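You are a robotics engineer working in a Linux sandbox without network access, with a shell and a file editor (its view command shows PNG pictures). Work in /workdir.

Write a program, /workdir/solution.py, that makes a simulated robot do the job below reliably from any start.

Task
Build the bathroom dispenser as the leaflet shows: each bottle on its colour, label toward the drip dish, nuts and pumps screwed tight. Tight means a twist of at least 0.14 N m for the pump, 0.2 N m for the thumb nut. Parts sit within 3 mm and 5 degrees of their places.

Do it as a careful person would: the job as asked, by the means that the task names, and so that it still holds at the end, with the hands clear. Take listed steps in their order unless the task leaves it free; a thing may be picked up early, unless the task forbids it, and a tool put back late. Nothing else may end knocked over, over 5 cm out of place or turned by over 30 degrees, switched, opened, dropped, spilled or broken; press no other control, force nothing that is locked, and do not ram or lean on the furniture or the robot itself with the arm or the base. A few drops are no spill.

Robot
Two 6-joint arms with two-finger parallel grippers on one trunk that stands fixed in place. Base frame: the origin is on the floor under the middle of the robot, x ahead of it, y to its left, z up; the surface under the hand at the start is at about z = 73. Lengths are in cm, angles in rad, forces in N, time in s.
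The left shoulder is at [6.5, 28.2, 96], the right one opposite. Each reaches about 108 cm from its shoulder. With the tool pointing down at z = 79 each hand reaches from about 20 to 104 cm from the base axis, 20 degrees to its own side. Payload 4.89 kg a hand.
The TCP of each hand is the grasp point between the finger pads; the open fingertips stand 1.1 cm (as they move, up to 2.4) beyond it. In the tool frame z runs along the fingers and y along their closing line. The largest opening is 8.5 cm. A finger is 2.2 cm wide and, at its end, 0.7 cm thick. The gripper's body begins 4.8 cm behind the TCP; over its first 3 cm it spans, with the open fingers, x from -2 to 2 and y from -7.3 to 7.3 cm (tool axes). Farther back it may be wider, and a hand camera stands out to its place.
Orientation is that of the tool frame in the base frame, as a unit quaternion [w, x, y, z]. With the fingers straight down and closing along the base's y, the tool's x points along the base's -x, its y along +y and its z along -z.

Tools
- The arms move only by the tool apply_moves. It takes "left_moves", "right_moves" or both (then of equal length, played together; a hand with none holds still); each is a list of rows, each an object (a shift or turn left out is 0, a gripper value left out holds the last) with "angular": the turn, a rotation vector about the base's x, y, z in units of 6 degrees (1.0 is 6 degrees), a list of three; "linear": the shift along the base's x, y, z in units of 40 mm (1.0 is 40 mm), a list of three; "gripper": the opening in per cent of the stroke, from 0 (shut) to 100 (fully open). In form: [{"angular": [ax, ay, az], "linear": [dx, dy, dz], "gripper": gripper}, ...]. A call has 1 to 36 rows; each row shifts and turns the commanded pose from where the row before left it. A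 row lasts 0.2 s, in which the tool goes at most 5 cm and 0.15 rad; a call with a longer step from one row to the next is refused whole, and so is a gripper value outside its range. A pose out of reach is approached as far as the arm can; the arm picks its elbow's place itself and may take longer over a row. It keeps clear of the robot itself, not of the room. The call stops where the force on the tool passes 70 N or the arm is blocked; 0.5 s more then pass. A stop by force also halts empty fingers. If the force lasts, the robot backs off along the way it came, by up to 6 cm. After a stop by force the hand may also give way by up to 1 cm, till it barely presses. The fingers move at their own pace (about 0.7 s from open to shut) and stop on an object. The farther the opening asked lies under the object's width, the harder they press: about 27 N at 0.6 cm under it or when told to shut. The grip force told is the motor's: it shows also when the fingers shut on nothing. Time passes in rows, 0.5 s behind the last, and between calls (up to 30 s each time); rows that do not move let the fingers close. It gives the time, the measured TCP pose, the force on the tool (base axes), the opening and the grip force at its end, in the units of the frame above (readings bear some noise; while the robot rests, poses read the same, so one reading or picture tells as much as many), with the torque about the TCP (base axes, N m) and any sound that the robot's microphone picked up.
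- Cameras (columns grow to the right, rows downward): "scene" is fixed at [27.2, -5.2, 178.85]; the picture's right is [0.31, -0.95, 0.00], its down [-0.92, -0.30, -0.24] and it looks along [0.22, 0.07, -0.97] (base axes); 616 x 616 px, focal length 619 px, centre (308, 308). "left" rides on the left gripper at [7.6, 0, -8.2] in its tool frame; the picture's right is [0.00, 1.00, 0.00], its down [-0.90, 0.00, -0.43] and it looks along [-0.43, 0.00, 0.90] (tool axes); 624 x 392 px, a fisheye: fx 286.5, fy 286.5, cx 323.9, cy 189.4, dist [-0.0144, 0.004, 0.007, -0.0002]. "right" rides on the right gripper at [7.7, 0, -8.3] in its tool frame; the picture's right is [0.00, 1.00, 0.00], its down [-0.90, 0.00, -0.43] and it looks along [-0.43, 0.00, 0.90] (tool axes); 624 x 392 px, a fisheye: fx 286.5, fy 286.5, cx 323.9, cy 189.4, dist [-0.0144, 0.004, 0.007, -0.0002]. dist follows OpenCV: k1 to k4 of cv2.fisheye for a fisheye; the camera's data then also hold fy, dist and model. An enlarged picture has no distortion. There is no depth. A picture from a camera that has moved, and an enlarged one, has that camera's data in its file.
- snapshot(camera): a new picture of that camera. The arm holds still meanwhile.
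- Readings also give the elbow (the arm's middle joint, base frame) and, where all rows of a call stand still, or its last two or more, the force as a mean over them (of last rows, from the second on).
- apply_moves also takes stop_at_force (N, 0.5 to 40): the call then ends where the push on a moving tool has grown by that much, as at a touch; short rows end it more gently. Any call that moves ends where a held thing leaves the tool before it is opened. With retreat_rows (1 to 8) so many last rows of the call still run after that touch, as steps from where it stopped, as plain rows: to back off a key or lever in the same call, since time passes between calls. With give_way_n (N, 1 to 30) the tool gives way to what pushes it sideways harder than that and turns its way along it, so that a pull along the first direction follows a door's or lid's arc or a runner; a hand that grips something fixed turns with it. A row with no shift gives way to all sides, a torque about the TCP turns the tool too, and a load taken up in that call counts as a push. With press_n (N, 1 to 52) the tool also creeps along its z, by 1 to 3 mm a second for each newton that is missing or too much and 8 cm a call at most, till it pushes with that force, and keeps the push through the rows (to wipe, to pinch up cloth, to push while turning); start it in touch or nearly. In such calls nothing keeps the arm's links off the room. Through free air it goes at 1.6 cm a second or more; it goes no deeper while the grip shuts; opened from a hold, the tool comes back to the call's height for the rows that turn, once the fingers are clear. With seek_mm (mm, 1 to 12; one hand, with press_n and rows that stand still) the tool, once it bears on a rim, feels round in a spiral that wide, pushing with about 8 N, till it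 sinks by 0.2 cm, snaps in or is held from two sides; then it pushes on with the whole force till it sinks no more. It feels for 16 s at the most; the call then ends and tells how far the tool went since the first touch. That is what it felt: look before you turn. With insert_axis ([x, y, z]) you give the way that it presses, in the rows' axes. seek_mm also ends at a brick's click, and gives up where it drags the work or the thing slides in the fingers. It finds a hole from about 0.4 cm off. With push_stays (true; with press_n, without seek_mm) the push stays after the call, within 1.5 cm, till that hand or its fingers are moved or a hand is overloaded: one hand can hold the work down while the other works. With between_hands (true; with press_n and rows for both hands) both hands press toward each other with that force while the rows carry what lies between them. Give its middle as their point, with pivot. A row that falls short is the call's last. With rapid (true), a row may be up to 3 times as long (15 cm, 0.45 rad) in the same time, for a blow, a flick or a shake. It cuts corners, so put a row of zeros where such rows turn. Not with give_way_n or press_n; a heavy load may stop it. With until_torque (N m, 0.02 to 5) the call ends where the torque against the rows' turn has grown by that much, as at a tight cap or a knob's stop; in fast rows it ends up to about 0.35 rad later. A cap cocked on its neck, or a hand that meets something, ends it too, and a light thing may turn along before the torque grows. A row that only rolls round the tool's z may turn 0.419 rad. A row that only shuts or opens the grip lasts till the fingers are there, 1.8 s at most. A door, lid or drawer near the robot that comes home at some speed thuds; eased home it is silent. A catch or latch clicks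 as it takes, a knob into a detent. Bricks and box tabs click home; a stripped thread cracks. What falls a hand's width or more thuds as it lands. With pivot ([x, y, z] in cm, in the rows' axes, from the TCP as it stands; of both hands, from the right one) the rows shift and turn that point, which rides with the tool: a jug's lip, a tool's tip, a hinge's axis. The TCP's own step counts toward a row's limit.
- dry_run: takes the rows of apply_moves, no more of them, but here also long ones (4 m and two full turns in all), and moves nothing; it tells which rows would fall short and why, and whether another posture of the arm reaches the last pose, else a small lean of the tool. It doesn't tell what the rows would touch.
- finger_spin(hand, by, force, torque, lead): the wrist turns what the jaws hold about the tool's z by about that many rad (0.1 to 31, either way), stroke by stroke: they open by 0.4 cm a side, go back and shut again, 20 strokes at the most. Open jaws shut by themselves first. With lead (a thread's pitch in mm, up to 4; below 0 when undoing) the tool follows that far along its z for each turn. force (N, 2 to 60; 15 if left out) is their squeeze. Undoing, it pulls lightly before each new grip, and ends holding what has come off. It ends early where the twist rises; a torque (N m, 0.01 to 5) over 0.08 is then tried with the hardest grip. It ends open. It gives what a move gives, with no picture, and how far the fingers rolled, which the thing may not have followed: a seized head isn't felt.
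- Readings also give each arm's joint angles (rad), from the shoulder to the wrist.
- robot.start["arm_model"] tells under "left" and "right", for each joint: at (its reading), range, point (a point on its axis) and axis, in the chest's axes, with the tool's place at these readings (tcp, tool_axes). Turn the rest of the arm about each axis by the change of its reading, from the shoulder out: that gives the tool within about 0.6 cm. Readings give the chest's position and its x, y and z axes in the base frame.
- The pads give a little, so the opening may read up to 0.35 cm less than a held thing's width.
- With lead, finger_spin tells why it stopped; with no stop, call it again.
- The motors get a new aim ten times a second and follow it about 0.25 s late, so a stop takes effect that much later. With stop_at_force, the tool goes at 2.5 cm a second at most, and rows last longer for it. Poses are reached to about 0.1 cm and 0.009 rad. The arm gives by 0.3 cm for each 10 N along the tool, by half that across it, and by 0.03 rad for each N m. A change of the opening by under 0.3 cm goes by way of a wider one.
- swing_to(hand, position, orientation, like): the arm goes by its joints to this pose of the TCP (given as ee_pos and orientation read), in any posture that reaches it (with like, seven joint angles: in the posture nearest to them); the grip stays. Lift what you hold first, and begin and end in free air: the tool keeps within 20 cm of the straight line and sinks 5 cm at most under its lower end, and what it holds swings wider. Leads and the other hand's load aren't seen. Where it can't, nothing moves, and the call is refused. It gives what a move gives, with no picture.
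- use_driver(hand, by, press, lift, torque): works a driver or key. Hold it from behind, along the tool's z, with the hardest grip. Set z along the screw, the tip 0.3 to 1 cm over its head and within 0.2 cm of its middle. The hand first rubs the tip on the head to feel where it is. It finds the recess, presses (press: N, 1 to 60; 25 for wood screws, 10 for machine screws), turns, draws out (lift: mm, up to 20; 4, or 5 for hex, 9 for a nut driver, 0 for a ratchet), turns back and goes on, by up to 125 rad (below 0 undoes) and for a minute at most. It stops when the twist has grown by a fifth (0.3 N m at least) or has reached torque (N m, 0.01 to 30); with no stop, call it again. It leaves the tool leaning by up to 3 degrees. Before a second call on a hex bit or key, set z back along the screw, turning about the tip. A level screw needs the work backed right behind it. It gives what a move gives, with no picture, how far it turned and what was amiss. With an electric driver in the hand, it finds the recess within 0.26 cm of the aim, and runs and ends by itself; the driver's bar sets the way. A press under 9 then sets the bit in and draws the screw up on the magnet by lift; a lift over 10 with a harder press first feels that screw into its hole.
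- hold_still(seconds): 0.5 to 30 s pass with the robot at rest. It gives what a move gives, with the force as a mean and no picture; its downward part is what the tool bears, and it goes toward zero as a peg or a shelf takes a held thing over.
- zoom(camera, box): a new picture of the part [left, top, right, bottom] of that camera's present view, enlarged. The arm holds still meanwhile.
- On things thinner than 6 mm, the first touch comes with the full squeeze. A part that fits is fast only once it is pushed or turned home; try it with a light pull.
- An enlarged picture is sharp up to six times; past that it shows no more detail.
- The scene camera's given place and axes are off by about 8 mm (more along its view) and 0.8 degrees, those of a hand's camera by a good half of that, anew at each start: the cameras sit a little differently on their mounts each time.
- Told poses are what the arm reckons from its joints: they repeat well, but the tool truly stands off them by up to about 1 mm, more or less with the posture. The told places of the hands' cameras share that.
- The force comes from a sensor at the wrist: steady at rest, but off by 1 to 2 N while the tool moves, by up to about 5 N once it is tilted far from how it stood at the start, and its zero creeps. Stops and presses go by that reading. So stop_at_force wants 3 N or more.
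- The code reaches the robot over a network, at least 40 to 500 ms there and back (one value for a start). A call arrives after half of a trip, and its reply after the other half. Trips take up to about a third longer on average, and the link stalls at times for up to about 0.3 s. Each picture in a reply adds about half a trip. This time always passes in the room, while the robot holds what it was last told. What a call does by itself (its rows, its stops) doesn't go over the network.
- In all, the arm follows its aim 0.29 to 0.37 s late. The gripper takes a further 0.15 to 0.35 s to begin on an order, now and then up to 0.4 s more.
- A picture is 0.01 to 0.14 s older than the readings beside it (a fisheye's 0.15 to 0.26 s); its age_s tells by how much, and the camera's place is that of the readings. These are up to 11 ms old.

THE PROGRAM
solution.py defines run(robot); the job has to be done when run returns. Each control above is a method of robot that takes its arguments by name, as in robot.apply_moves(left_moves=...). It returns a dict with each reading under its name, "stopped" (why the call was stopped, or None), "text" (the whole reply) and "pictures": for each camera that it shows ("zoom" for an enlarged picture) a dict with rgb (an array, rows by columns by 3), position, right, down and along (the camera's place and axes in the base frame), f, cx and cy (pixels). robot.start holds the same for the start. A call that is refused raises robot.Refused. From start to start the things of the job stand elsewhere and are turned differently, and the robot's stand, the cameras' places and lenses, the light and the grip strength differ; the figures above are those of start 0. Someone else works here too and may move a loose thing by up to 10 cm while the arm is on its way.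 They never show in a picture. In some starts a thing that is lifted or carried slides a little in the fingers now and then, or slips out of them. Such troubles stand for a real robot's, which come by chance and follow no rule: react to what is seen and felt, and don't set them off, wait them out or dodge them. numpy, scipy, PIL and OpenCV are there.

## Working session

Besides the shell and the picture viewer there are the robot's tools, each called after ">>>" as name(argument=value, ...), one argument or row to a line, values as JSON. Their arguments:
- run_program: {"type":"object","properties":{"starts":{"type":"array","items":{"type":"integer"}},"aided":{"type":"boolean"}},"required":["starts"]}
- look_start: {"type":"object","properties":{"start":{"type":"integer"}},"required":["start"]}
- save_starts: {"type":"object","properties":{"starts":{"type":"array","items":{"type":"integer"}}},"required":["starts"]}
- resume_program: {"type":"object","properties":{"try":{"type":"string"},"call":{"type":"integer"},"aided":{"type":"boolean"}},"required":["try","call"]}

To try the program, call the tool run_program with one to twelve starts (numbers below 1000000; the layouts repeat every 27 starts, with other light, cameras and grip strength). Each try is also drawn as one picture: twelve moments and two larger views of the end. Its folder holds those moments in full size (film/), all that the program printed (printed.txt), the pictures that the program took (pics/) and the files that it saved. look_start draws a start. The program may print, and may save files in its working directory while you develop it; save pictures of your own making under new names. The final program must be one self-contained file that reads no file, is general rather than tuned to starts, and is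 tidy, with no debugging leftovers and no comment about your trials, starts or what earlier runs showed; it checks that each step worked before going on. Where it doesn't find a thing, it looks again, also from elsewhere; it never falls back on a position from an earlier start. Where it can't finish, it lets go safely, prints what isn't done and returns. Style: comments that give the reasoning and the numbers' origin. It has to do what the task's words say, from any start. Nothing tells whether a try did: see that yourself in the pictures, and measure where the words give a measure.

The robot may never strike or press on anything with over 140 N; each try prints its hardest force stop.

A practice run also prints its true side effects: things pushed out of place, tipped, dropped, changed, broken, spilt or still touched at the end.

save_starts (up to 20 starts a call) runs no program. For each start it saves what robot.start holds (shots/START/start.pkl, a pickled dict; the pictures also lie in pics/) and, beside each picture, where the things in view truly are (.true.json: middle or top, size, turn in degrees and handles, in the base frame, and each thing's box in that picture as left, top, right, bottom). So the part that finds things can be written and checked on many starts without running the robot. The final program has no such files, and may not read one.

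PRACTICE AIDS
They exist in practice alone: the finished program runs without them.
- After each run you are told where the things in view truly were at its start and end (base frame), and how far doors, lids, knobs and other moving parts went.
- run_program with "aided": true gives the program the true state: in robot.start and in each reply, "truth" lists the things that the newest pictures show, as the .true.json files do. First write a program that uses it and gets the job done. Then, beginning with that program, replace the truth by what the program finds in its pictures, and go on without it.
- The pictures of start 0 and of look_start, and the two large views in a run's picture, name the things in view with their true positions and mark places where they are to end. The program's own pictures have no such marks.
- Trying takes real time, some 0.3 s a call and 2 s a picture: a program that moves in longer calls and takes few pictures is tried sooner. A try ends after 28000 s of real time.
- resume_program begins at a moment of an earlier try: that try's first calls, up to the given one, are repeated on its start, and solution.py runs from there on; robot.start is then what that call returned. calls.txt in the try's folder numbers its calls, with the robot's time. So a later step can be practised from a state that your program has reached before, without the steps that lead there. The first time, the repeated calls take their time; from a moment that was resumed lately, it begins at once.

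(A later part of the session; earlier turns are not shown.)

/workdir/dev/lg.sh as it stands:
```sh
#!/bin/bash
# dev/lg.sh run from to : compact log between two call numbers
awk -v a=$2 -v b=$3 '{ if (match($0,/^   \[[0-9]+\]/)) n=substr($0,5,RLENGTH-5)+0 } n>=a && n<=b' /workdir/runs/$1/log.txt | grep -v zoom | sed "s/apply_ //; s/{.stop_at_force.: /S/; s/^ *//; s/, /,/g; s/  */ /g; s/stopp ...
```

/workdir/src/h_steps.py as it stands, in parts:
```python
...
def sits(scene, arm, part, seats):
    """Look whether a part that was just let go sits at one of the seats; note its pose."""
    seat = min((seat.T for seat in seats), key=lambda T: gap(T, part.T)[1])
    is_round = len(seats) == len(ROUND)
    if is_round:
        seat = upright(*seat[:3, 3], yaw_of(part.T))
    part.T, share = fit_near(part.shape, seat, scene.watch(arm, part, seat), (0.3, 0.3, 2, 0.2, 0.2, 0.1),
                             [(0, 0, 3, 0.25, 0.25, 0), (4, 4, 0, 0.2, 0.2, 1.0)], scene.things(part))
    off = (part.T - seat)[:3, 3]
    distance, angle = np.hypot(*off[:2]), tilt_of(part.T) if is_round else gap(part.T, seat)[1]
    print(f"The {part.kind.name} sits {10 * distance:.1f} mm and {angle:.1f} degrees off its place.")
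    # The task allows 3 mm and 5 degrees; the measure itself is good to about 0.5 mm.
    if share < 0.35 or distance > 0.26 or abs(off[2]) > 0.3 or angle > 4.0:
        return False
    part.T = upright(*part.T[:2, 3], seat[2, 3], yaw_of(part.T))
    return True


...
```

```bash
cd /workdir && cat src/e_find.py
```

```text
# ----------------------------------------------------------------------------
# Finding things
# ----------------------------------------------------------------------------
class Overhead:
    """Several views laid over each other on level planes: what truly lies at a plane's
    height falls together there, and all else smears out."""

    CELL = 0.2

    def __init__(self, views, low, high):
        self.views, self.low = views, np.array(low[:2], float)
        self.size = np.ceil((np.array(high[:2]) - self.low) / self.CELL).astype(int)
        self.fields = [self.level_edges(view) for view in views]
        self.layers = {}

    @staticmethod
    def level_edges(view):
        """Each edge as twice the heading that it would have if it were level."""
        angle, strength = view.gradient
        v, u = np.indices(angle.shape, np.float32)
        c, s = np.cos(angle), np.sin(angle)
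        normal = np.dstack([c, s, -(c * (u - view.centre[0]) + s * (v - view.centre[1])) / view.f])
        nx, ny = np.moveaxis(normal @ view.T[:2, :3].T, 2, 0)
        field = np.dstack([ny * ny - nx * nx, -2 * nx * ny]) * (strength / (nx * nx + ny * ny + 1e-9))[..., None]
        return cv2.GaussianBlur(field.astype(np.float32), (0, 0), 1.5)

    def merge(self, images, z):
        """The mean of one image for each view on the plane at height z."""
        total, count = 0, 0.5  # the half counts against what one view alone claims
        for view, image in zip(self.views, images):
            K = np.array([[view.f, 0, view.centre[0]], [0, view.f, view.centre[1]], [0, 0, 1]])
            H = K @ view.T[:3, :3].T @ np.c_[self.CELL * EX, self.CELL * EY, np.r_[self.low, z] - view.eye]
            warped = cv2.warpPerspective(np.dstack([image, view.free]), H, tuple(self.size),
                                         flags=cv2.INTER_LINEAR | cv2.WARP_INVERSE_MAP)
            total, count = total + warped[..., :-1], count + warped[..., -1:]
        return total / count

    def layer(self, z):
        if z not in self.layers:
            self.layers[z] = self.merge(self.fields, z)
        return self.layers[z]

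    def peaks(self, score, apart, count):
        """The highest local maxima of a map, as (row, column)."""
        width = 2 * int(apart / self.CELL) + 1
        found = np.argwhere((score >= cv2.dilate(score, np.ones((width, width)))) & (score > 0.01))
        return found[np.argsort(-score[tuple(found.T)])[:count]]

    def place(self, peak):
        return self.low + self.CELL * peak[::-1]

    def candidates(self, shape, rest, yaws, others, count):
        """The likeliest poses of a shape that rests like `rest`, turned to a yaw within a range."""
        P, tangent = carry(rest, shape.edges[:, :3]), shape.edges[:, 3:6] @ rest[:3, :3].T
        P = P + shape.edges[:, 6:] * unit(np.cross(tangent, EZ))
        keep = np.hypot(tangent[:, 0], tangent[:, 1]) > 0.4
        for solid in shape.at(rest):
            keep &= ~solid.hides(rest[:3, 3] + 1000 * EZ, P, 0.05) | (solid.distance(P + 0.3 * EZ) > 0.1)
        chosen = np.random.default_rng(0).permutation(np.flatnonzero(keep))[:90]
        P, twice = P[chosen], 2 * np.arctan2(tangent[chosen, 1], tangent[chosen, 0])
        radius = np.linalg.norm(P[:, :2], axis=1).max()
        pad = int(radius / self.CELL) + 2
        heights = np.round(P[:, 2] / 0.4) * 0.4
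        layers = {z: cv2.split(cv2.copyMakeBorder(self.layer(z), *[pad] * 4, cv2.BORDER_CONSTANT))
                  for z in set(heights)}
        (w, h), best, best_yaw = self.size, np.zeros(self.size[::-1], np.float32), 0
        # In one step of yaw the farthest edge moves by 0.4 cm.
        for yaw in np.linspace(*yaws, int(np.radians(yaws[1] - yaws[0]) * radius / 0.4) + 1):
            cells = np.rint(P[:, :2] @ turn(EZ, yaw)[:2, :2].T / self.CELL).astype(int) + pad
            score = np.zeros((h, w), np.float32)
            for (i, j), z, a in zip(cells, heights, twice + 2 * np.radians(yaw)):
                for channel, weight in zip(layers[z], (np.cos(a), np.sin(a))):
                    cv2.scaleAdd(channel[j:j + h, i:i + w], weight / len(P), score, score)
            best_yaw, best = np.where(score > best, yaw, best_yaw), np.maximum(score, best)
        poses = [upright(*self.place(peak), 0, best_yaw[tuple(peak)]) @ rest
                 for peak in self.peaks(best, 1.0, count + 25)]
        return [T for T in poses if not overlaps(shape, T, others)][:count]

    def bare_places(self, table, things):
        """Places, 2 cm apart, where the table shows and has no edge, gap or strange thing on it."""
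        places = np.c_[self.low + grid(*[np.arange(0, n * self.CELL, 2.0) for n in self.size])]
        places = np.c_[places, np.full(len(places), table)]
        plain, count = np.zeros(len(places)), np.zeros(len(places))
        for view in self.views:
            seen = view.sees(places + 0.2 * EZ, things, border=8)
            if seen.any():
                tone = view.read(view.tone, view.project(places[seen])[0]) - view.arm.grey
                plain[seen] += (np.ptp(tone, axis=1) < 0.25) & (tone[:, 1] > -0.55)
                count += seen
        # Where a known part stands there is table too, once the part is gone.
        covered = clearance(places[:, None], things) < 1.5
        return places[covered | (plain > 0.7 * count)]


def overlaps(shape, T, solids):
    """Whether a good share of the shape would lie in or right on other things."""
    points = shape.skin(1.0)
    points = carry(T, points[points[:, 2] > -0.1])  # a pump's tube may well be inside its rack
    return (clearance(points[:, None], solids, far=0.5) < 0.05).mean() > 0.45


def best_views(shape, T, views, others=(), count=6):
    """The views that show most of the shape, and largest."""
    points = carry(T, shape.edges[::max(1, len(shape.edges) // 24), :3])
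    near = [s for s in others if s.distance(T[:3, 3]) < 25]
    worth = np.array([view.sees(points, near).mean() ** 2 * view.f / np.linalg.norm(view.eye - T[:3, 3])
                      for view in views])
    return [views[i] for i in np.argsort(-worth)[:count] if worth[i] > 0.15 * worth.max()]


def colour_at(points, views, solids=()):
    """The median colour of surface points, against the table's: log of red and of blue over
    green, and log brightness."""
    tones = []
    for view in views:
        seen = view.sees(points)
        for solid in solids:
            if seen.any():
                seen[seen] = ~solid.hides(view.eye, points[seen], -0.05)
        if seen.any():
            tones.append(view.read(view.tone, view.project(points[seen])[0]) - view.arm.grey)
    if not tones:
        return np.full(3, np.nan)
    r, g, b = np.vstack(tones).T
    return np.median([r - g, b - g, (r + g + b) / 3], axis=1)


def colour_of(shape, T, views, others=()):
    # A pump is known by its collar; its tube is pale.
    points = shape.solids[0].skin(0.5) if shape is PUMP else shape.skin(0.6)
    return colour_at(carry(T, points), views, [*shape.at(T), *others])


def label_evidence(T, views, others):
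    """For the four sides of a bottle, from -x on round z: how much print each shows (nan if unseen)."""
    patch = np.array([(-2.32, y, z) for z in np.arange(2.2, 8.9, 0.1) for y in np.arange(-1.7, 1.71, 0.1)])
    evidence = np.full(4, np.nan)
    for side in range(4):
        face = T @ upright(0, 0, 0, 90 * side)
        points, marks = carry(face, patch), []
        for view in views:
            sight = view.eye - points.mean(0)
            sharpness = -unit(sight) @ face[:3, 0] * view.f / np.linalg.norm(sight)
            # The print needs some 3 px per cm across the slant.
            if sharpness > 3 and view.sees(points[::23], others).mean() > 0.95:
                tone = view.read(view.tone, view.project(points)[0]).reshape(-1, 35, 3).mean(2)
                fine = cv2.GaussianBlur(tone, (0, 0), 1.0) - cv2.GaussianBlur(tone, (0, 0), 4.0)
                marks.append((sharpness, np.abs(fine).mean()))
        if marks:
            evidence[side] = np.median([mark for _, mark in sorted(marks)[-3:]])
    return evidence


class PumpSearch:
    """Pumps come to rest in any attitude, so they are sought in space: first a black lump,
    then the direction in which a tube leaves it, then the spout."""

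    TUBE = np.outer(np.linspace(-8.3, -1.0, 8), EZ)
    BODY = np.array([(0, 0, 0.5), (0, 0, 1.3), (0, 0, 3.5), (0, 0, 4.1)])

    def __init__(self, overhead, table):
        self.overhead, self.table, self.maps = overhead, table, {}
        self.random = np.random.default_rng(0)
        lumps = []
        for view in overhead.views:
            px = view.f / max(view.eye[2] - table, 15)  # pixels per cm, roughly
            tone = view.tone - view.arm.grey
            # The black plastic is under 0.45 of the table's brightness in every channel.
            dark = np.clip((-0.55 - tone.max(2)) / 0.25, 0, 1).astype(np.float32) * view.free
            angle, strength = view.gradient
            lines = np.dstack([-np.cos(2 * angle), -np.sin(2 * angle)]) * strength[..., None]
            # A tube is a narrow streak, paler than the ground on both its sides.
            width = 2 * int(0.5 * px) + 1
            streak = cv2.morphologyEx(tone.min(2), cv2.MORPH_TOPHAT,
                                      cv2.getStructuringElement(cv2.MORPH_ELLIPSE, (width, width)))
            streak = cv2.dilate(np.clip(streak / 0.1 - 0.3, 0, 1) * (1 - dark), np.ones((5, 5)))
            self.maps[view] = np.dstack([
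                cv2.GaussianBlur(dark, (0, 0), 0.25 * px),
                cv2.GaussianBlur(lines * streak[..., None], (0, 0), 0.25 * px),
                view.free]).astype(np.float32)
            small, large = (cv2.GaussianBlur(dark, (0, 0), r * px) for r in (0.8, 2.5))
            lumps.append(np.maximum(small - large, 0) * view.free)
        heights = table + np.arange(1.0, 16, 1.0)
        stack = np.array([overhead.merge(lumps, z)[..., 0] for z in heights])
        self.seeds = [np.r_[overhead.place(peak), heights[stack[:, peak[0], peak[1]].argmax()]]
                      for peak in overhead.peaks(stack.max(0), 1.5, 30)]

    def rate(self, poses, views):
        points = carry_all(poses, np.vstack([self.TUBE, self.BODY]))
        n = len(self.TUBE)
        total, count = 0, 0.3
        for view in views:
            uv = view.project(points)[0]
            values = view.read(self.maps[view], uv, cv2.BORDER_CONSTANT)
            d = uv[:, n - 1] - uv[:, 0]
            twice = 2 * np.arctan2(d[:, 1], d[:, 0])[:, None]
            tube = values[:, :n, 1] * np.cos(twice) + values[:, :n, 2] * np.sin(twice)
            total = total + np.c_[np.minimum(2.5 * tube, 1), values[:, n:, 0]]
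            count = count + values[..., 3]
        mean = total / count
        sunk = np.maximum(self.table - points[:, 0, 2], 0)
        return mean[:, :n].mean(1) * mean[:, n:].mean(1) ** 2 - sunk

    def poses(self, middles, axes, along):
        """Poses whose axis passes through each middle, which lies `along` above the collar's rim."""
        z = unit(axes)
        x = unit(np.cross(z, (0.53, 0.71, 0.46)))
        poses = np.tile(np.eye(4), (len(z), 1, 1))
        poses[:, :3] = np.stack([x, np.cross(z, x), z, middles - along * z], 2)
        return poses

    def guess(self, seed, views):
        """The best pose near a lump, by a random search that closes in, and its rating."""
        n = 3000
        poses = self.poses(seed + self.random.normal(0, 0.3, (n, 3)), self.random.normal(size=(n, 3)),
                           self.random.uniform(0.5, 3.8, (n, 1)))
        for scatter in (0.5, 0.35, 0.2, 0.1):
            best = poses[np.argsort(-self.rate(poses, views))[:12]].repeat(40, 0)
            n = len(best)
            poses = self.poses(best[:, :3, 3] + self.random.normal(0, scatter, (n, 3)),
                               best[:, :3, 2] + self.random.normal(0, scatter / 6, (n, 3)), 0)
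        rating = self.rate(poses, views)
        return poses[rating.argmax()], rating.max()

    def guesses(self, others):
        """Poses and ratings for all the lumps, the best first."""
        found = []
        for seed in self.seeds:
            views = [view for view in self.overhead.views if view.sees(seed[None] + 0.8 * EZ, others)[0]]
            views.sort(key=lambda view: np.linalg.norm(view.eye - seed))
            if len(views) > 1 and clearance(seed[None, None], others)[0] > 0.3:
                found.append(self.guess(seed, views[:7]))
        return sorted(found, key=lambda guess: -guess[1])


def turn_spout(T, views, others):
    """The pump turned about its axis to where the pictures show the spout."""
    def borne_out(spin):
        scans = scan_all(SPOUT, T @ upright(0, 0, 0, spin), views, 0.3, others)
        return sum((scan.match(np.zeros(scan.count), 0.12)[1] - 0.3).sum() for scan in scans)

    return T @ upright(0, 0, 0, max(range(0, 360, 8), key=borne_out))


def fit_pump(T, views, others):
    for search in ((5, 5, 0, 0.2, 0.2, 0.8), (1.5, 1.5, 0, 0.2, 0.2, 0.2)):
        T, _ = fit(PUMP_BODY, T, views, (4, 4, 0, 0.4, 0.4, 0.5), search, others, T[:3, :3])
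    T = turn_spout(T, views, others)
    return fit(PUMP, T, views, (2, 2, 8, 0.2, 0.2, 0.2), None, others, T[:3, :3])


def calibrate(base, views, arms):
    """Find both cameras' mounts and both arms' offsets from views of the base; return its pose.

    The base is fitted in each view alone, which tells where some marks on it lie in that
    picture. One base pose and the arms' errors then have to explain all the pictures.
    """
    marks = np.vstack([grid((-6, 6), (-13.5, 0, 13.5), (PLATE,)), grid((ROW_X,), POST_Y, (9,))])
    # The base's shift and yaw; then for each arm the errors that the robot's description gives.
    prior = np.r_[5, 5, 2, 0.1, np.tile([0.02] * 3 + [1.0] * 3 + [0.07] * 3, 2)]

    def apply(x):
        for arm, errors in zip(arms, x[4:].reshape(2, 9)):
            arm.mount, arm.offset = nudged(np.eye(4), errors[:6]), errors[6:].copy()
        return nudged(base, np.r_[0, 0, x[3], x[:3]])

    def misfit(x):
        points = carry(apply(x), marks)
        return np.concatenate([(view.project(points)[0] - uv).ravel() for view, uv in seen] + [x / prior])

    x = np.zeros(len(prior))
    for search in ((0, 0, 0, 1.6, 1.6, 1.6), (0, 0, 0, 0.4, 0.4, 0), None):
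        T = apply(x)
        fits = [(view, *fit(BASE, T, [view], np.ones(6), search)) for view in views]
        seen = [(view, view.project(carry(F, marks))[0]) for view, F, share in fits if share > 0.4]
        x = least_squares(misfit, x, loss="soft_l1", x_scale=prior).x
    if any(sum(view.arm is arm for view, _ in seen) < 3 for arm in arms):
        raise Trouble("the cameras did not see enough of the base")
    return apply(x)
```

```bash
cd /workdir && for s in 0 1 5 8; do echo == $s; grep -v "^   " runs/022_start$s/log.txt | cut -c1-150 | tr '\n' '|' | sed 's/The //g; s/ degrees off its place./°/g; s/ mm and /mm,/g'; echo; done
```

```text
== 0
STATE survey 43 {'pump': 1}|dish sits 0.3mm,0.3°|STATE dish 70|bottle did not go home (0.6 cm short); lifting it to try again.|bottle did not go home (0.7 cm short); lifting it to try again.|bottle did not go home (0.7 cm short); lifting it to try again.|bottle sits 0.1mm,0.7°|STATE bottle 106|bottle did not go home (0.7 cm short); lifting it to try again.|bottle sits 0.6mm,0.7°|STATE bottle 128|bottle sits 0.6mm,1.2°|STATE bottle 148|sleeve sits 1.0mm,0.1°|STATE sleeve 165|sleeve sits 0.7mm,0.2°|STATE sleeve 181|bar did not go home (0.8 cm short); lifting it to try again.|bar did not go home (0.5 cm short); lifting it to try again.|bar did not go home (1.0 cm short); lifting it to try again.|bar sits 0.9mm,0.3°|STATE bar 215|nut sits 0.9mm,0.0°|nut holds 0.27 N m.|STATE nut 266|! Trying again, since the right arm did not arrive (stopped in row 14 (right hand): the held thing left the tool; the commanded pose is now the measur|! Trying again, since the nut has left the fingers.|nut sits 0.1mm,0.1°|nut holds 0.29 N m.|STATE nut 331|pump sits 1.0mm,0.1°|pump holds 0.23 N m after 549 degrees.|STATE pump 395|pump sits 0.9mm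,0.2°|pump holds 0.24 N m after 548 degrees.|STATE pump 457|Not done, since there is no way to take hold of the pump: the pumps.|
== 1
STATE survey 43 {'pump': 1}|dish sits 0.9mm,0.2°|STATE dish 84|bottle sits 0.5mm,1.1°|STATE bottle 106|bottle sits 0.6mm,0.4°|STATE bottle 128|bottle sits 1.0mm,0.4°|STATE bottle 148|sleeve sits 0.3mm,0.2°|STATE sleeve 165|sleeve sits 0.6mm,0.2°|STATE sleeve 181|bar sits 0.4mm,0.4°|STATE bar 197|nut sits 0.3mm,0.1°|nut holds 0.28 N m.|STATE nut 236|nut sits 0.2mm,0.1°|nut holds 0.28 N m.|STATE nut 286|pump sits 0.4mm,0.4°|pump holds 0.24 N m after 557 degrees.|STATE pump 344|pump sits 0.4mm,0.1°|pump holds 0.23 N m after 570 degrees.|STATE pump 432|! Trying again, since the right arm did not arrive (None).|! Trying again, since the right arm did not arrive (None).|! Trying again, since the right arm did not arrive (None).|! Trying again, since the right arm did not arrive (None).|! Trying again, since the right arm did not arrive (None).|! Trying again, since the right arm did not arrive (None).|! Trying again, since the right arm did not arrive (None).|! Trying again, since the right arm did not arrive (None).|! Trying again, since the right arm did not arrive (None).|Not done, since the right arm did not arrive (None): the pumps.|
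== 5
STATE survey 43 {}|dish sits 0.5mm,0.3°|STATE dish 60|bottle sits 0.8mm,0.3°|STATE bottle 76|bottle sits 0.4mm,0.3°|STATE bottle 93|bottle sits 0.2mm,0.9°|STATE bottle 114|sleeve sits 0.3mm,0.2°|STATE sleeve 131|sleeve sits 0.2mm,0.2°|STATE sleeve 148|! Trying again, since the bar has left the fingers.|bar sits 0.6mm,0.7°|STATE bar 181|nut sits 0.3mm,0.0°|nut holds 0.37 N m.|STATE nut 219|nut sits 0.3mm,0.1°|nut holds 0.27 N m.|STATE nut 257|pump sits 0.7mm,0.1°|pump holds 0.23 N m after 549 degrees.|STATE pump 318|! Trying again, since the pump is not where it was.|pump sits 0.2mm,0.2°|pump holds 0.24 N m after 536 degrees.|STATE pump 388|pump sits 0.3mm,0.0°|pump holds 0.23 N m after 548 degrees.|STATE pump 470|dispenser is built.|
== 8
STATE survey 43 {'pump': 1}|dish did not go home (0.4 cm short); lifting it to try again.|dish did not go home (0.4 cm short); lifting it to try again.|dish did not go home (0.3 cm short); lifting it to try again.|dish did not go home (0.4 cm short); lifting it to try again.|dish did not go home (0.5 cm short); lifting it to try again.|dish sits 0.6mm,0.2°|STATE dish 98|bottle sits 1.1mm,0.3°|STATE bottle 116|bottle did not go home (0.5 cm short); lifting it to try again.|bottle sits 1.0mm,0.4°|STATE bottle 144|bottle sits 1.0mm,1.1°|STATE bottle 166|sleeve sits 0.4mm,0.2°|STATE sleeve 182|sleeve sits 0.4mm,0.3°|STATE sleeve 200|bar sits 0.2mm,0.4°|STATE bar 216|nut sits 0.1mm,0.0°|nut holds 0.33 N m.|STATE nut 272|! Trying again, since the right arm did not arrive (stopped in row 10 (right hand): the held thing left the tool; the commanded pose is now the measur|! Trying again, since the nut has left the fingers.|nut sits 0.3mm,0.1°|nut holds 0.36 N m.|STATE nut 326|pump sits 0.6mm,0.2°|! Trying again, since the right arm has no clear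 way.|! Trying again, since the right arm has no clear way.|! Trying again, since the right arm has no clear way.|Not done, since the right arm has no clear way: the pumps.|
```

```bash
cd /workdir && dev/lg.sh 022_start0 332 396 150 | grep -v "^fit"
```

```text
[332] 980s r n4 p[62.86,1.31,93.1] F[-0.5,-0.9,0.6] Tz-0.04 op8.48/0.1 
[334] 983s r n9 p[70.03,-9.83,93.06] F[0.9,0.3,-0.8] Tz0.05 op8.48/0.1 
[336] 986s r n9 p[60.54,-15.19,88.42] F[0.6,-0.5,0.0] Tz0.05 op8.48/0.1 
[338] 993s r n18 p[47.58,-24.29,110.31] F[0.1,-0.9,0.2] Tz0.0 op8.48/0.0 
[339] 1001s l n35 p[69.66,3.39,80.72] F[1.1,-0.5,1.1] Tz-0.11 op5.04/0.0 
[341] 1002s l n3 p[68.89,1.01,78.32] F[0.9,-0.3,1.4] Tz-0.08 op5.04/0.0 
[342] 1005s l n8 S7.0} p[68.18,-1.32,75.69] F[0.9,0.0,1.1] Tz-0.08 op5.04/0.1 
[343] 1007s l n1 p[68.18,-1.32,75.68] F[1.5,-0.2,1.1] Tz-0.15 op3.25/26.6 
[344] 1008s l n4 S25} p[68.19,-1.33,77.22] F[1.0,-0.7,0.9] Tz-0.11 op3.25/26.7 
[345] 1009s l n1 p[68.16,-1.32,77.71] F[1.5,-1.2,0.5] Tz-0.18 op3.25/26.7 
[346] 1018s l n36 p[66.48,1.1,100.94] F[0.1,-1.1,1.0] Tz-0.01 op3.28/27.2 
[347] 1026s l n36 p[60.24,9.97,100.9] F[0.8,-0.5,2.2] Tz-0.07 op3.28/26.5 
[348] 1030s l n17 p[57.96,13.06,100.89] F[1.2,0.0,2.2] Tz-0.13 op3.28/26.4 
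[351] 1034s l n8 p[56.61,12.92,100.21] F[1.0,0.7,2.2] Tz-0.2 op3.28/26.7 
[352] 1041s l n36 S7.0} p[56.63,12.92,88.32] F[2.3,-0.1,3.5] Tz-0.18 op3.28/26.2 STOP36
[353] 1043s l n1 p[56.62,13.0,88.32] F[1.4,-0.2,3.2] Tz-0.1 op4.2/0.1 
[354] 1045s l n7 p[50.59,15.47,90.7] F[1.7,-0.8,2.9] Tz-0.04 op4.2/0.1 
The pump sits 1.0 mm and 0.1 degrees off its place.
[357] 1049s l n13 p[58.54,12.02,96.34] F[-0.4,-1.3,0.4] Tz-0.01 op4.67/0.1 
[358] 1050s l n3 p[58.54,12.03,96.34] F[0.4,-0.6,0.7] Tz-0.01 op4.67/0.0 
[359] 1051s l n1 p[58.57,11.91,94.89] F[0.1,-0.3,1.7] Tz0.01 op4.67/0.1 
[360] 1054s l n13 S7.0} p[58.56,11.92,89.43] F[-0.1,-1.0,1.6] Tz0.01 op4.67/0.0 
[361] 1056s l n1 p[58.55,11.92,89.42] F[-0.6,-1.8,1.1] Tz-0.01 op3.28/26.8 
[362] 1058s l n5 S5} p[58.58,11.9,89.56] F[-0.3,-1.0,0.3] Tz0.0 op3.28/26.8 STOP4
[363] 1059s l n1 p[58.55,11.93,89.41] F[-1.3,-0.9,0.8] Tz0.01 op3.28/26.6 
[364] 1062s l n9 {'until_torque': 0.08} p[58.54,11.95,89.38] F[-1.1,-1.2,3.1] Tz0.02 op3.28/26.6 
[365] 1063s l n1 p[58.54,11.94,89.27] F[-0.3,-0.9,0.3] Tz-0.01 op4.6/0.1 
[366] 1065s l n7 p[58.49,11.94,96.3] F[0.1,-1.0,-0.2] Tz0.0 op4.6/0.1 
[367] 1066s l n3 p[58.6,11.97,96.29] F[0.4,-1.3,0.4] Tz0.0 op4.6/0.0 
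[368] 1070s l n15 p[58.6,11.97,96.29] F[-0.2,-0.5,0.4] Tz-0.03 op4.6/0.1 
[369] 1071s l n1 p[58.52,11.93,94.88] F[0.1,-0.5,0.8] Tz0.0 op4.6/0.1 
[370] 1074s l n13 S7.0} p[58.6,11.92,89.32] F[-0.2,-0.1,1.6] Tz0.0 op4.6/0.3 
[371] 1076s l n1 p[58.61,11.94,89.32] F[0.0,1.1,3.5] Tz0.0 op3.25/27.0 
[372] 1085s l n28 {'until_torque': 0.08} p[58.6,11.96,89.08] F[0.3,1.2,3.2] Tz0.02 op3.25/27.0 
[373] 1086s l n1 p[58.61,11.91,89.02] F[-0.2,-0.7,0.6] Tz-0.01 op4.67/0.1 
[374] 1089s l n7 p[58.58,11.92,95.95] F[-0.7,-0.7,-0.4] Tz-0.01 op4.67/0.0 
[375] 1090s l n3 p[58.59,11.93,96.17] F[0.0,-0.6,-1.1] Tz0.01 op4.67/0.1 
[376] 1093s l n10 p[58.57,11.98,96.17] F[-0.4,-0.8,0.8] Tz0.01 op4.67/0.1 
[377] 1094s l n2 p[58.58,11.9,94.55] F[-0.5,0.2,0.5] Tz0.01 op4.67/0.0 
[378] 1097s l n13 S7.0} p[58.59,11.87,89.09] F[0.2,-0.2,0.9] Tz0.0 op4.67/0.0 
[379] 1099s l n1 p[58.58,11.88,89.09] F[-0.2,0.1,0.8] Tz0.01 op3.28/26.3 
[380] 1102s l n8 {'until_torque': 0.08} p[58.53,11.92,89.02] F[-1.3,-0.9,1.0] Tz0.02 op3.28/27.4 
[381] 1103s l n1 p[58.54,11.93,89.02] F[-2.5,-1.6,0.6] Tz0.02 op3.28/26.4 
[382] 1104s l n1 p[58.57,11.94,89.01] F[-1.9,-1.3,0.4] Tz0.03 op3.28/26.8 
[383] 1105s l n1 p[58.51,11.94,89.02] F[-1.6,-0.6,0.6] Tz0.04 op3.28/26.5 
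[384] 1106s l n1 p[58.54,11.95,89.01] F[-2.4,-1.2,0.2] Tz0.03 op3.28/27.0 
[385] 1106s l n1 p[58.52,11.95,89.01] F[-1.4,-1.0,0.5] Tz0.02 op3.28/26.6 
[386] 1107s l n1 p[58.54,11.92,89.01] F[-1.0,-0.2,-0.1] Tz0.05 op3.28/26.8 
[387] 1108s l n1 p[58.53,11.93,89.01] F[-0.6,-0.9,0.5] Tz0.08 op3.28/26.1 
[388] 1109s l n1 p[58.54,11.93,89.0] F[-2.4,-0.9,1.3] Tz0.12 op3.28/26.8 
[389] 1110s l n1 p[58.52,11.94,89.0] F[-1.9,-0.2,1.1] Tz0.12 op3.28/26.1 
[390] 1111s l n1 p[58.54,11.95,89.0] F[-2.9,-1.4,0.9] Tz0.15 op3.28/27.0 
[391] 1112s l n1 p[58.52,11.96,89.0] F[-0.4,-0.6,0.5] Tz0.19 op3.28/26.8 
[392] 1113s l n1 p[58.52,11.91,89.0] F[-2.4,-0.6,0.7] Tz0.21 op3.28/26.4 
[393] 1114s l n1 p[58.52,11.93,89.0] F[-0.3,0.0,0.1] Tz0.23 op3.28/26.9 
[394] 1116s l n1 p[58.62,11.97,89.02] F[0.6,-0.7,0.1] Tz0.0 op4.67/0.1 
[395] 1118s l n7 p[58.52,11.93,95.99] F[-0.2,-0.6,1.0] Tz0.0 op4.67/0.0 
The pump holds 0.23 N m after 549 degrees.
STATE pump 395
[396] 1122s l n11 p[47.47,36.42,110.55] F[0.3,-0.9,2.0] Tz0.0 op8.48/0.0 
```

```bash
cd /workdir && for s in 0 1 5 8; do echo == $s; grep -A3 -B1 "'stop_at_force': 5}" runs/022_start$s/log.txt | grep -v "^--" | sed "s/apply_ //; s/{.stop_at_force.: /S/; s/^ *//; s/, /,/g; s/  */ /g; s/stopped in row \([0-9]*\) (.* hand): the force on the tool changed.*/STOP\1/; s/\/[0-9]*r / /" | awk '{n++; if (n%5==2||n%5==1||n%5==3) print}' | cut -c1-120; done; cat runs/022_start0/calls.txt | sed -n '362,363p' | cut -c1-400
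```

```text
== 0
[229] 448s r n9 {'press_n': 4} p[58.59,17.6,89.38] F[0.2,-0.2,3.6] Tz-0.01 op2.6/26.5 
[230] 450s r n5 S5} p[58.59,17.6,89.38] F[-0.1,-0.4,-0.7] Tz-0.06 op2.6/26.3 STOP5
[231] 451s r n1 p[58.59,17.6,89.38] F[0.0,-0.1,0.4] Tz-0.06 op2.6/26.9 
[297] 745s r n9 {'press_n': 4} p[58.56,-5.62,89.53] F[0.1,-0.1,3.0] Tz-0.02 op2.6/27.1 
[298] 746s r n5 S5} p[58.56,-5.62,89.53] F[-0.1,-0.3,-1.0] Tz-0.05 op2.6/27.0 STOP4
[299] 747s r n1 p[58.56,-5.62,89.53] F[0.0,-0.2,0.0] Tz-0.05 op2.6/26.7 
[361] 1056s l n1 p[58.55,11.92,89.42] F[-0.6,-1.8,1.1] Tz-0.01 op3.28/26.8 
[362] 1058s l n5 S5} p[58.58,11.9,89.56] F[-0.3,-1.0,0.3] Tz0.0 op3.28/26.8 STOP4
[363] 1059s l n1 p[58.55,11.93,89.41] F[-1.3,-0.9,0.8] Tz0.01 op3.28/26.6 
[423] 1176s r n1 p[58.59,5.8,89.36] F[0.0,0.0,1.1] Tz-0.04 op3.28/26.7 
[424] 1178s r n5 S5} p[58.59,5.78,89.48] F[-0.2,-0.4,0.2] Tz-0.06 op3.28/27.3 STOP4
[425] 1178s r n1 p[58.57,5.87,89.38] F[0.2,-1.1,1.1] Tz-0.05 op3.28/26.6 
== 1
[212] 439s l n9 {'press_n': 4} p[63.62,12.69,89.61] F[0.8,-1.6,3.5] Tz0.06 op2.67/22.8 
[213] 441s l n5 S5} p[63.62,12.69,89.61] F[0.1,0.0,-1.0] Tz0.01 op2.67/22.8 STOP4
[214] 442s l n1 p[63.62,12.69,89.61] F[1.6,-2.0,-1.6] Tz0.01 op2.67/22.9 
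[251] 654s r n9 {'press_n': 4} p[63.61,-10.49,89.87] F[3.4,2.7,2.6] Tz0.06 op2.6/23.0 
[252] 655s r n5 S5} p[63.61,-10.49,89.88] F[2.1,1.7,-0.8] Tz0.05 op2.6/22.4 STOP3
[253] 656s r n1 p[63.61,-10.49,89.88] F[4.5,3.3,-1.1] Tz0.0 op2.6/23.2 
[315] 944s r n1 p[63.57,7.0,89.44] F[-0.6,0.0,-0.4] Tz0.01 op3.25/23.2 
[316] 945s r n5 S5} p[63.58,6.98,89.56] F[-1.0,-0.1,-1.1] Tz0.0 op3.25/23.4 STOP4
[317] 946s r n1 p[63.57,6.99,89.45] F[-1.2,-0.5,-0.3] Tz0.03 op3.25/22.7 
[391] 1100s r n1 p[63.69,0.99,89.55] F[-1.1,-0.1,-0.4] Tz0.02 op3.29/22.1 
[392] 1101s r n5 S5} p[63.73,1.02,89.62] F[-0.8,0.1,-0.6] Tz0.01 op3.29/22.9 STOP4
[393] 1102s r n1 p[63.67,0.95,89.55] F[-0.6,0.2,-0.3] Tz0.01 op3.29/22.9 
== 5
[196] 387s r n9 {'press_n': 4} p[63.61,7.67,89.53] F[1.3,2.2,2.6] Tz0.05 op2.65/40.8 
[197] 388s r n5 S5} p[63.61,7.67,89.53] F[0.6,0.5,-0.8] Tz-0.01 op2.65/40.7 STOP4
[198] 389s r n1 p[63.61,7.67,89.53] F[1.2,3.5,0.0] Tz0.0 op2.65/40.6 
[233] 598s r n9 {'press_n': 4} p[63.54,-15.64,89.43] F[-1.5,-3.6,2.9] Tz0.04 op2.67/40.5 
[234] 599s r n5 S5} p[63.54,-15.64,89.43] F[-0.3,0.1,0.1] Tz0.0 op2.67/41.0 STOP5
[235] 600s r n1 p[63.54,-15.64,89.43] F[-3.9,-2.6,0.9] Tz0.0 op2.67/41.0 
[284] 849s r n1 p[63.63,1.84,89.43] F[-0.6,-0.3,0.3] Tz0.01 op3.24/40.8 
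[285] 850s r n5 S5} p[63.63,1.86,89.53] F[-0.2,-0.3,0.4] Tz0.02 op3.24/40.3 STOP3
[286] 851s r n1 p[63.64,1.86,89.44] F[-0.3,0.2,1.0] Tz0.02 op3.24/40.6 
[359] 991s r n1 p[63.64,-4.09,89.36] F[-0.2,0.0,-0.2] Tz0.02 op3.27/41.1 
[360] 992s r n5 S5} p[63.63,-4.1,89.36] F[-0.3,0.2,0.2] Tz0.03 op3.27/41.1 STOP3
[361] 993s r n1 p[63.63,-4.1,89.36] F[0.1,0.0,-0.3] Tz0.03 op3.27/40.7 
[436] 1147s r n1 p[63.58,-10.1,89.43] F[0.6,-0.3,0.9] Tz0.03 op3.27/40.8 
[437] 1148s r n5 S5} p[63.58,-10.12,89.55] F[0.1,-0.1,-0.1] Tz0.02 op3.27/40.5 STOP4
[438] 1149s r n1 p[63.58,-10.04,89.42] F[0.1,-1.2,0.3] Tz0.02 op3.27/40.9 
== 8
[246] 481s l n9 {'press_n': 4} p[73.58,22.67,89.81] F[-0.1,0.7,2.8] Tz0.04 op2.67/45.2 
[247] 482s l n5 S5} p[73.58,22.67,89.81] F[-0.7,0.2,-0.8] Tz-0.02 op2.67/45.2 STOP5
[248] 483s l n1 p[73.58,22.67,89.81] F[-0.4,0.3,0.5] Tz-0.02 op2.67/45.0 
[303] 730s r n9 {'press_n': 4} p[73.58,-0.77,90.03] F[-5.1,-5.7,3.2] Tz0.07 op2.64/44.7 
[304] 732s r n5 S5} p[73.58,-0.76,90.04] F[-3.1,-2.5,0.2] Tz0.03 op2.64/45.0 STOP4
[305] 733s r n1 p[73.58,-0.77,90.04] F[-3.9,-5.4,1.4] Tz-0.02 op2.64/44.7 
362 1057.8 s apply_moves
363 1058.8 s apply_moves
```

```bash
cd /workdir && cat dev/acc.py dev/replay.py; ls dev; ls runs/022_start0 | head -30; ls runs/021_start2 runs/020_start2 | head -40
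```

```text
import pickle,sys,numpy as np
from scipy.spatial.transform import Rotation as R
np.set_printoptions(precision=2,suppress=True,linewidth=200,sign=' ')
def recs(d):
    with open(d+'/rec.pkl','rb') as f:
        out=[pickle.load(f)]
        try:
            while 1: out.append(pickle.load(f))
        except EOFError: return out
if __name__=='__main__':
    rs=recs(sys.argv[1]); prev=rs[0]; h=sys.argv[2]; cum=np.zeros(6)
    q=lambda r:R.from_quat(np.roll(r[h+'_orientation'],-1))
    for i,(n,k,r) in enumerate(rs[1:]):
        if n=='apply_moves' and h+'_moves' in k:
            d=sum(np.array(m.get('linear',[0,0,0]),float) for m in k[h+'_moves'])*4
            Q=q(prev)
            for m in k[h+'_moves']: Q=R.from_rotvec(np.radians(6)*np.array(m.get('angular',[0,0,0]),float))*Q
            e=np.r_[np.array(r[h+'_ee_pos'])-prev[h+'_ee_pos']-d,np.degrees((q(r)*Q.inv()).as_rotvec())]
            cum+=e*(not r['stopped'])
            print(i+1,len(k[h+'_moves']),'d',d,'e',e,'cum',cum,'S' if r['stopped'] else '')
        if h+'_ee_pos' in r: prev=r
"""python3 dev/replay.py runs/NNN [calls] : run solution.py offline on the recorded replies (log in /tmp/replay/log.txt)"""
import sys,os
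def replay(d,n=10**6,src='/workdir/solution.py',pre=None,**kw):
    d=os.path.abspath(d); G={'REPLAY':(d,n),**kw}; cwd=os.getcwd()
    w=f'/tmp/replay/{os.path.basename(d)}'; os.makedirs(w,exist_ok=True); os.chdir(w)
    exec(compile(open(src).read(),src,'exec'),G); G['REPLAY']=(d,n)
    class Fake:
        start=None
        class Refused(Exception): pass
        def __getattr__(s,n): raise G['_End']()
    S=G['Scene']; init=S.__init__
    def keep(self,r): G['SC']=self; init(self,r)
    S.__init__=keep
    if pre: pre(G)
    G['run'](Fake()); os.chdir(cwd); G['_log']=None; return G
if __name__=='__main__': replay(sys.argv[1],*map(int,sys.argv[2:]))
acc.py
build.py
dims.py
dims2.py
dv.py
e1.py
e2.py
e3.py
e4.py
ed.py
lg.sh
lib0.py
m.py
m0.png
m1.png
m2.png
mont.py
mount0.npy
o1.py
o2.py
o3.py
replay.py
s1.py
s2.py
s3.py
s4.py
showfit.py
v.png
v2.png
wrap.py
calls.txt
film
film.png
log.txt
pics
printed.txt
rec.pkl
solution.py
state106.pkl
state128.pkl
state148.pkl
state165.pkl
state181.pkl
state215.pkl
state266.pkl
state331.pkl
state395.pkl
state43.pkl
state457.pkl
state70.pkl
truth.pkl
runs/020_start2:
calls.txt
film
film.png
log.txt
pics
printed.txt
rec.pkl
solution.py
state308.pkl
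truth.pkl

runs/021_start2:
calls.txt
film
film.png
log.txt
pics
printed.txt
rec.pkl
solution.py
truth.pkl
```

```bash
cd /workdir && cat dev/s3.py | head -60; cat dev/s4.py | head -60; dev/lg.sh 020_start2 0 60 140 | grep -v "^fit" | tail -50
```

```text
def truth(n):
    return [(t['name'][:9], t['centre'], t['yaw'], t['tilt']) for t in REC.last_truth if n in t['name'] and abs(t['centre'][0]-58.6)<2.5 and t['centre'][2]>80]
def say(arm, t): print('   >>', t, arm.tool[2,3].round(2), arm.read('contact_force'), arm.read('torque')[2], round(arm.roll_at(arm.tool),1))
def _pump(scene, arm, part):
    release(scene, arm)
    part.T, share = fit_pump(part.T, scene.watch(arm, part, part.T), scene.things(part)); print(truth('pump'), truth('shampoo'))
    zero = grip_from_above(scene, arm, part, 3.25, [0, 180]); say(arm, f'grip {zero}')
    look = lambda: (arm.other.shoot(part.middle, 12), print(truth('pump'), truth('shampoo')))
    arm.roll(40); say(arm, 'cw 40'); look()
    for k in range(3):
        arm.roll(-30, step=8, until_torque=0.1); say(arm, 'ccw 30')
    look()
    arm.straight(raised(arm.tool, 0.05), 0.1); look()
    while True:
        r = arm.roll_at(arm.tool); T = arm.tool
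        stop = arm.roll(160 - r, 0.3, 8, until_torque=0.06); say(arm, 'cw'); look()
        part.T = arm.tool @ inverse(T) @ part.T if False else part.T
        if stop: break
        arm.grip(4.7); arm.straight(raised(arm.tool, HOVER), 1.5)
        part.T, share = fit_pump(part.T, scene.watch(arm, part, part.T), scene.things(part))
        zero = grip_from_above(scene, arm, part, 3.25, [s + d for s in (0, 180) for d in range(-25, 26, 5)]); say(arm, f'grip {zero}')
    for k in range(12):
        arm.roll(2.5); say(arm, 'step')
        if k % 3 == 0: look()
        if arm.read('torque')[2] - zero > 0.22: break
    look()
    for k in range(4):
        arm.roll(-3); say(arm, 'back'); look()
    arm.grip(4.7); arm.straight(raised(arm.tool, HOVER), 1.5); look()
def run(robot):
    scene = Scene(robot); scene.survey()
    for p in scene.parts:
        if p.kind.name == 'nut' and p.placed: nut = p
    nut.T = raised(nut.T, 86.37 - nut.T[2,3])
    install(scene, "pump", seats_at(scene, ROW_X, POCKET_Y[0], PLATE + NECK_TOP - 0.9, ROUND), [9.75, 0.9], finish=_pump)
    arm = scene.arms[1]
    zero = grip_from_above(scene, arm, nut, 2.62, range(0, 360, 30)); say(arm, f'nut grip {zero}')
    for k in range(22):
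        arm.roll(1.0 if k < 8 else 3); say(arm, 'nut'); 
        if k % 4 == 0: arm.other.shoot(nut.middle, 12); print(truth('nut'))
def truth(n):
    return [(t['centre'], t['yaw'], t['tilt']) for t in REC.last_truth if n in t['name'] and abs(t['centre'][0]-58.6)<2.5 and t['centre'][2]>80]
def say(arm, t): print('   >>', t, arm.tool[2,3].round(2), arm.read('contact_force'), arm.read('torque')[2], round(arm.roll_at(arm.tool),1))
def run(robot):
    scene = Scene(robot); scene.survey(); arm = scene.arms[1]
    look = lambda: (arm.other.shoot(np.array([58.6,2,86]), 12), print(truth('pump'), truth('shampoo')))
    for k in range(8):
        T = arm.tool
        stop = arm.straight(raised(T, 0.8), 0.15, stop_at_force=7); say(arm, f'pull {stop is not None}'); look()
        if not stop: break
        arm.straight(T, 0.2); arm.roll(-15, 0.3); say(arm, 'ccw')
    arm.roll(-150 - arm.roll_at(arm.tool)); look()
    lower(arm, raised(arm.tool, -0.8), ()); say(arm, 'down'); look()
    arm.roll(20); arm.straight(raised(arm.tool, 0.8), 0.15, stop_at_force=5); say(arm, 'pull'); look()
    for k in range(3):
        stop = arm.roll(160 - arm.roll_at(arm.tool), 0.3, 8, until_torque=0.06); say(arm, 'cw'); look()
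        if stop: break
        arm.grip(4.7); arm.straight(raised(arm.tool, 7), 1.5); arm.roll(-180 if k else -320+0); 
        if not k: arm.roll(140)
        arm.straight(raised(arm.tool, -7), 0.45, stop_at_force=7); arm.grip(0)
    for k in range(16):
        arm.roll(2.5); say(arm, 'step')
        if k % 3 == 0: look()
[14] 710s r n36 p[57.21,2.44,100.34] F[0.1,-0.4,2.4] Tz0.07 op3.28/28.4 
[15] 711s r n1 p[57.2,2.45,100.34] F[0.7,-0.4,2.6] Tz0.08 op3.28/27.9 
[18] 714s r n3 p[57.2,2.44,100.32] F[0.3,-0.1,3.0] Tz0.04 op3.28/27.9 
[19] 722s r n36 S7.0} p[57.18,2.4,88.31] F[-0.9,-0.5,4.7] Tz0.03 op3.28/27.4 STOP36
[20] 723s r n1 p[57.27,2.42,88.29] F[-0.3,-0.2,3.7] Tz0.1 op4.19/0.0 
[21] 726s r n7 p[50.6,3.7,89.95] F[0.4,-0.1,2.7] Tz0.04 op4.19/0.0 
[('pump',[59.1,2.7,84.7],150.0,0)] [('shampoo b',[58.6,2.0,81.4],-90.0,0)]
[24] 733s r n17 p[58.55,2.09,96.61] F[1.6,0.2,1.4] Tz-0.01 op4.67/0.0 
[25] 735s r n6 p[58.54,2.09,96.59] F[0.9,-0.3,0.9] Tz-0.02 op4.67/0.1 
[26] 736s r n2 p[58.63,1.98,94.99] F[1.0,0.3,1.5] Tz0.0 op4.67/0.0 
[27] 740s r n13 S7.0} p[58.42,1.97,89.5] F[1.2,0.4,1.1] Tz0.0 op4.67/0.1 
[28] 742s r n1 p[58.43,1.97,89.53] F[1.6,-0.2,1.6] Tz-0.01 op3.28/27.6 
>> grip 0.0 89.54 [ 1.6 -0.2 1.6] -0.01 -28.6
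[29] 743s r n2 p[58.37,2.03,89.49] F[1.0,1.3,1.1] Tz0.01 op3.28/28.0 
>> cw 40 89.5 [1. 1.3 1.1] 0.01 11.6
[('pump',[59.4,2.3,84.7],110.0,0)] [('shampoo b',[58.6,2.0,81.4],-91.0,0)]
[31] 745s r n4 {'until_torque': 0.1} p[58.43,1.96,89.51] F[1.0,-0.7,1.4] Tz-0.02 op3.28/28.0 
>> ccw 30 89.52 [ 1. -0.7 1.4] -0.02 -18.3
[32] 748s r n4 {'until_torque': 0.1} p[58.46,1.93,89.51] F[1.2,-0.4,0.9] Tz0.0 op3.28/28.6 
>> ccw 30 89.52 [ 1.2 -0.4 0.9] 0.0 -48.5
[33] 749s r n4 {'until_torque': 0.1} p[58.47,1.98,89.54] F[1.9,0.0,0.9] Tz0.0 op3.28/27.8 
>> ccw 30 89.55 [1.9 0. 0.9] 0.0 -78.7
[('pump',[58.2,2.9,84.7],-160.0,1)] [('shampoo b',[58.5,2.0,81.4],-89.0,1)]
[35] 751s r n1 p[58.47,1.98,89.54] F[1.7,0.0,1.0] Tz0.0 op3.28/27.6 
[('pump',[58.2,2.9,84.7],-160.0,1)] [('shampoo b',[58.5,2.0,81.4],-89.0,1)]
[37] 761s r n30 {'until_torque': 0.06} p[58.44,2.06,89.39] F[3.4,2.3,3.5] Tz0.04 op3.28/27.7 
>> cw 89.4 [3.4 2.3 3.5] 0.04 160.1
[('pump',[57.9,1.2,84.6],-38.0,1)] [('shampoo b',[58.5,1.9,81.5],-91.0,1)]
[39] 763s r n1 p[58.38,1.99,89.31] F[0.9,0.2,1.2] Tz-0.01 op4.67/0.1 
[40] 765s r n5 p[58.4,2.0,96.31] F[1.2,0.3,0.6] Tz-0.02 op4.67/0.1 
[43] 769s r n4 p[58.55,2.0,96.42] F[1.2,0.0,0.5] Tz-0.02 op4.67/0.0 
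[44] 772s r n10 p[58.55,2.01,96.44] F[1.0,0.4,0.7] Tz0.0 op4.67/0.1 
[45] 774s r n2 p[58.49,2.1,94.87] F[1.0,0.2,1.3] Tz-0.01 op4.67/0.2 
[46] 777s r n13 S7.0} p[58.54,1.94,89.43] F[0.8,0.0,1.5] Tz-0.03 op4.67/0.1 
[47] 780s r n1 p[58.54,1.94,89.46] F[1.0,0.3,1.5] Tz-0.02 op3.28/27.9 
>> grip -0.03 89.47 [1. 0.3 1.5] -0.02 -48.0
[48] 789s r n26 {'until_torque': 0.06} p[58.56,1.98,89.3] F[1.0,2.3,5.5] Tz0.02 op3.28/27.8 
>> cw 89.31 [1. 2.3 5.5] 0.02 159.8
[('pump',[59.3,2.2,84.4],114.0,1)] [('shampoo b',[58.5,1.9,81.4],-91.0,1)]
[50] 792s r n1 p[58.52,1.99,89.31] F[0.9,0.5,0.3] Tz0.0 op4.67/0.0 
[51] 794s r n5 p[58.54,1.87,96.16] F[0.9,0.1,0.7] Tz-0.02 op4.67/0.1 
[54] 798s r n4 p[58.47,2.11,96.29] F[1.5,0.2,1.2] Tz-0.02 op4.67/0.1 
[55] 802s r n15 p[58.47,2.12,96.3] F[1.2,0.3,0.7] Tz0.0 op4.67/0.0 
[56] 803s r n2 p[58.54,2.03,94.72] F[1.3,0.0,1.1] Tz0.0 op4.67/0.1 
[57] 807s r n13 S7.0} p[58.54,2.03,89.3] F[1.0,0.1,0.6] Tz0.01 op4.67/0.1 
[58] 809s r n1 p[58.54,2.03,89.29] F[1.1,0.5,1.2] Tz0.0 op3.23/27.8 
>> grip 0.01 89.3 [1.1 0.5 1.2] 0.0 -163.2
[59] 814s r n36 {'until_torque': 0.06} p[58.57,2.05,89.2] F[1.4,0.8,1.7] Tz-0.12 op3.23/27.8 stopped in row 19 (right hand): the torque grew
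>> cw 89.21 [1.4 0.8 1.7] -0.12 -30.2
[('pump',[58.3,1.1,84.2],-19.0,0)] [('shampoo b',[58.6,2.0,81.4],-89.0,0)]
```

```bash
cd /workdir && dev/lg.sh 021_start2 0 60 140 | grep -v "^fit" | head -40; ls runs/021_start2; head -30 runs/021_start2/calls.txt | tail -3; grep -n "resum\|repeat" runs/021_start2/calls.txt | head
```

```text
[1] 744s r n6 S7} p[58.48,1.97,90.35] F[1.0,-0.1,0.4] Tz-0.03 op3.28/27.7 
>> pull False 90.36 [ 1. -0.1 0.4] -0.03 -28.6
[([59.0,2.8,85.5],150.0,0)] [([58.6,2.0,81.4],-90.0,0)]
[3] 746s r n6 p[58.47,2.02,90.35] F[1.2,0.0,0.9] Tz-0.03 op3.28/27.5 
[([57.4,1.9,85.5],-89.0,1)] [([58.6,2.0,81.4],-90.0,0)]
[5] 749s r n5 S7.0} p[58.51,2.03,89.55] F[1.8,1.0,2.1] Tz-0.01 op3.28/28.4 STOP5
>> down 89.56 [1.8 1. 2.1] -0.01 -150.0
[([57.5,1.9,84.7],-88.0,1)] [([58.5,1.9,81.4],-90.0,1)]
[7] 751s r n1 p[58.49,1.95,89.54] F[4.2,1.6,0.2] Tz0.02 op3.28/27.4 
[8] 753s r n6 S5} p[58.5,1.98,89.55] F[1.8,0.5,0.2] Tz0.0 op3.28/27.5 STOP3
>> pull 89.56 [1.8 0.5 0.2] 0.0 -130.3
[([57.6,2.2,84.7],-108.0,1)] [([58.5,1.9,81.4],-90.0,1)]
[10] 765s r n36 {'until_torque': 0.06} p[58.43,2.04,89.32] F[2.8,1.8,3.5] Tz0.01 op3.28/27.9 
[11] 766s r n1 {'until_torque': 0.06} p[58.45,2.04,89.31] F[3.5,2.0,4.9] Tz0.03 op3.28/27.9 
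>> cw 89.32 [3.5 2. 4.9] 0.03 160.2
[([57.9,1.2,84.5],-37.0,1)] [([58.5,1.9,81.4],-90.0,1)]
[13] 769s r n1 p[58.45,2.04,89.31] F[1.2,0.5,1.3] Tz-0.02 op4.67/0.1 
[14] 771s r n5 p[58.42,2.01,96.21] F[0.7,0.2,0.6] Tz-0.01 op4.67/0.2 
[15] 775s r n15 p[58.41,2.02,96.16] F[1.3,0.0,1.1] Tz-0.02 op4.67/0.1 
[16] 777s r n7 p[58.42,1.98,96.19] F[1.3,0.2,0.9] Tz-0.03 op4.67/0.0 
[17] 781s r n16 S7} p[58.44,1.98,89.12] F[1.2,0.5,1.0] Tz0.0 op4.67/0.0 
[18] 784s r n1 p[58.45,1.97,89.14] F[1.4,-0.1,1.2] Tz0.01 op3.28/28.2 
[19] 791s r n23 {'until_torque': 0.06} p[58.46,2.01,89.03] F[1.8,1.3,3.6] Tz0.02 op3.28/27.4 
>> cw 89.04 [1.8 1.3 3.6] 0.02 160.0
[([59.0,2.6,84.3],143.0,1)] [([58.5,1.9,81.4],-90.0,1)]
[21] 794s r n1 p[58.44,2.03,88.91] F[1.1,0.3,0.8] Tz-0.01 op4.67/0.1 
[22] 796s r n5 p[58.41,2.0,95.97] F[1.5,0.4,0.3] Tz-0.01 op4.67/0.0 
[23] 798s r n9 p[58.4,1.99,95.98] F[1.1,-0.1,0.5] Tz-0.02 op4.67/0.1 
[24] 803s r n16 S7} p[58.43,2.02,88.86] F[1.4,0.4,0.9] Tz0.0 op4.67/0.1 
[25] 805s r n1 p[58.44,2.01,88.88] F[1.4,-0.3,1.1] Tz0.0 op3.28/27.4 
[26] 807s r n23 {'until_torque': 0.06} p[58.42,2.01,88.86] F[2.1,1.1,0.6] Tz-0.11 op3.28/28.1 stopped in row 6 (right hand): the torque grew
>> cw 88.87 [2.1 1.1 0.6] -0.11 8.4
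[([59.3,2.3,84.3],115.0,1)] [([58.5,2.0,81.4],-89.0,1)]
[28] 809s r n1 p[58.41,2.0,88.86] F[1.3,-0.3,1.3] Tz0.0 op3.28/27.7 
>> step 88.87 [ 1.3 -0.3 1.3] 0.0 10.5
[([59.3,2.3,84.3],112.0,1)] [([58.5,1.9,81.4],-91.0,0)]
[30] 811s r n1 p[58.43,2.03,88.86] F[1.6,0.6,1.1] Tz0.08 op3.28/27.5 
>> step 88.87 [1.6 0.6 1.1] 0.08 13.0
[31] 812s r n1 p[58.43,2.03,88.86] F[1.3,0.5,1.0] Tz0.12 op3.28/28.0 
>> step 88.87 [1.3 0.5 1. ] 0.12 15.2
calls.txt
film
film.png
log.txt
pics
printed.txt
rec.pkl
solution.py
truth.pkl
28 59.1 s apply_moves
29 59.5 s zoom
30 63.0 s apply_moves
```

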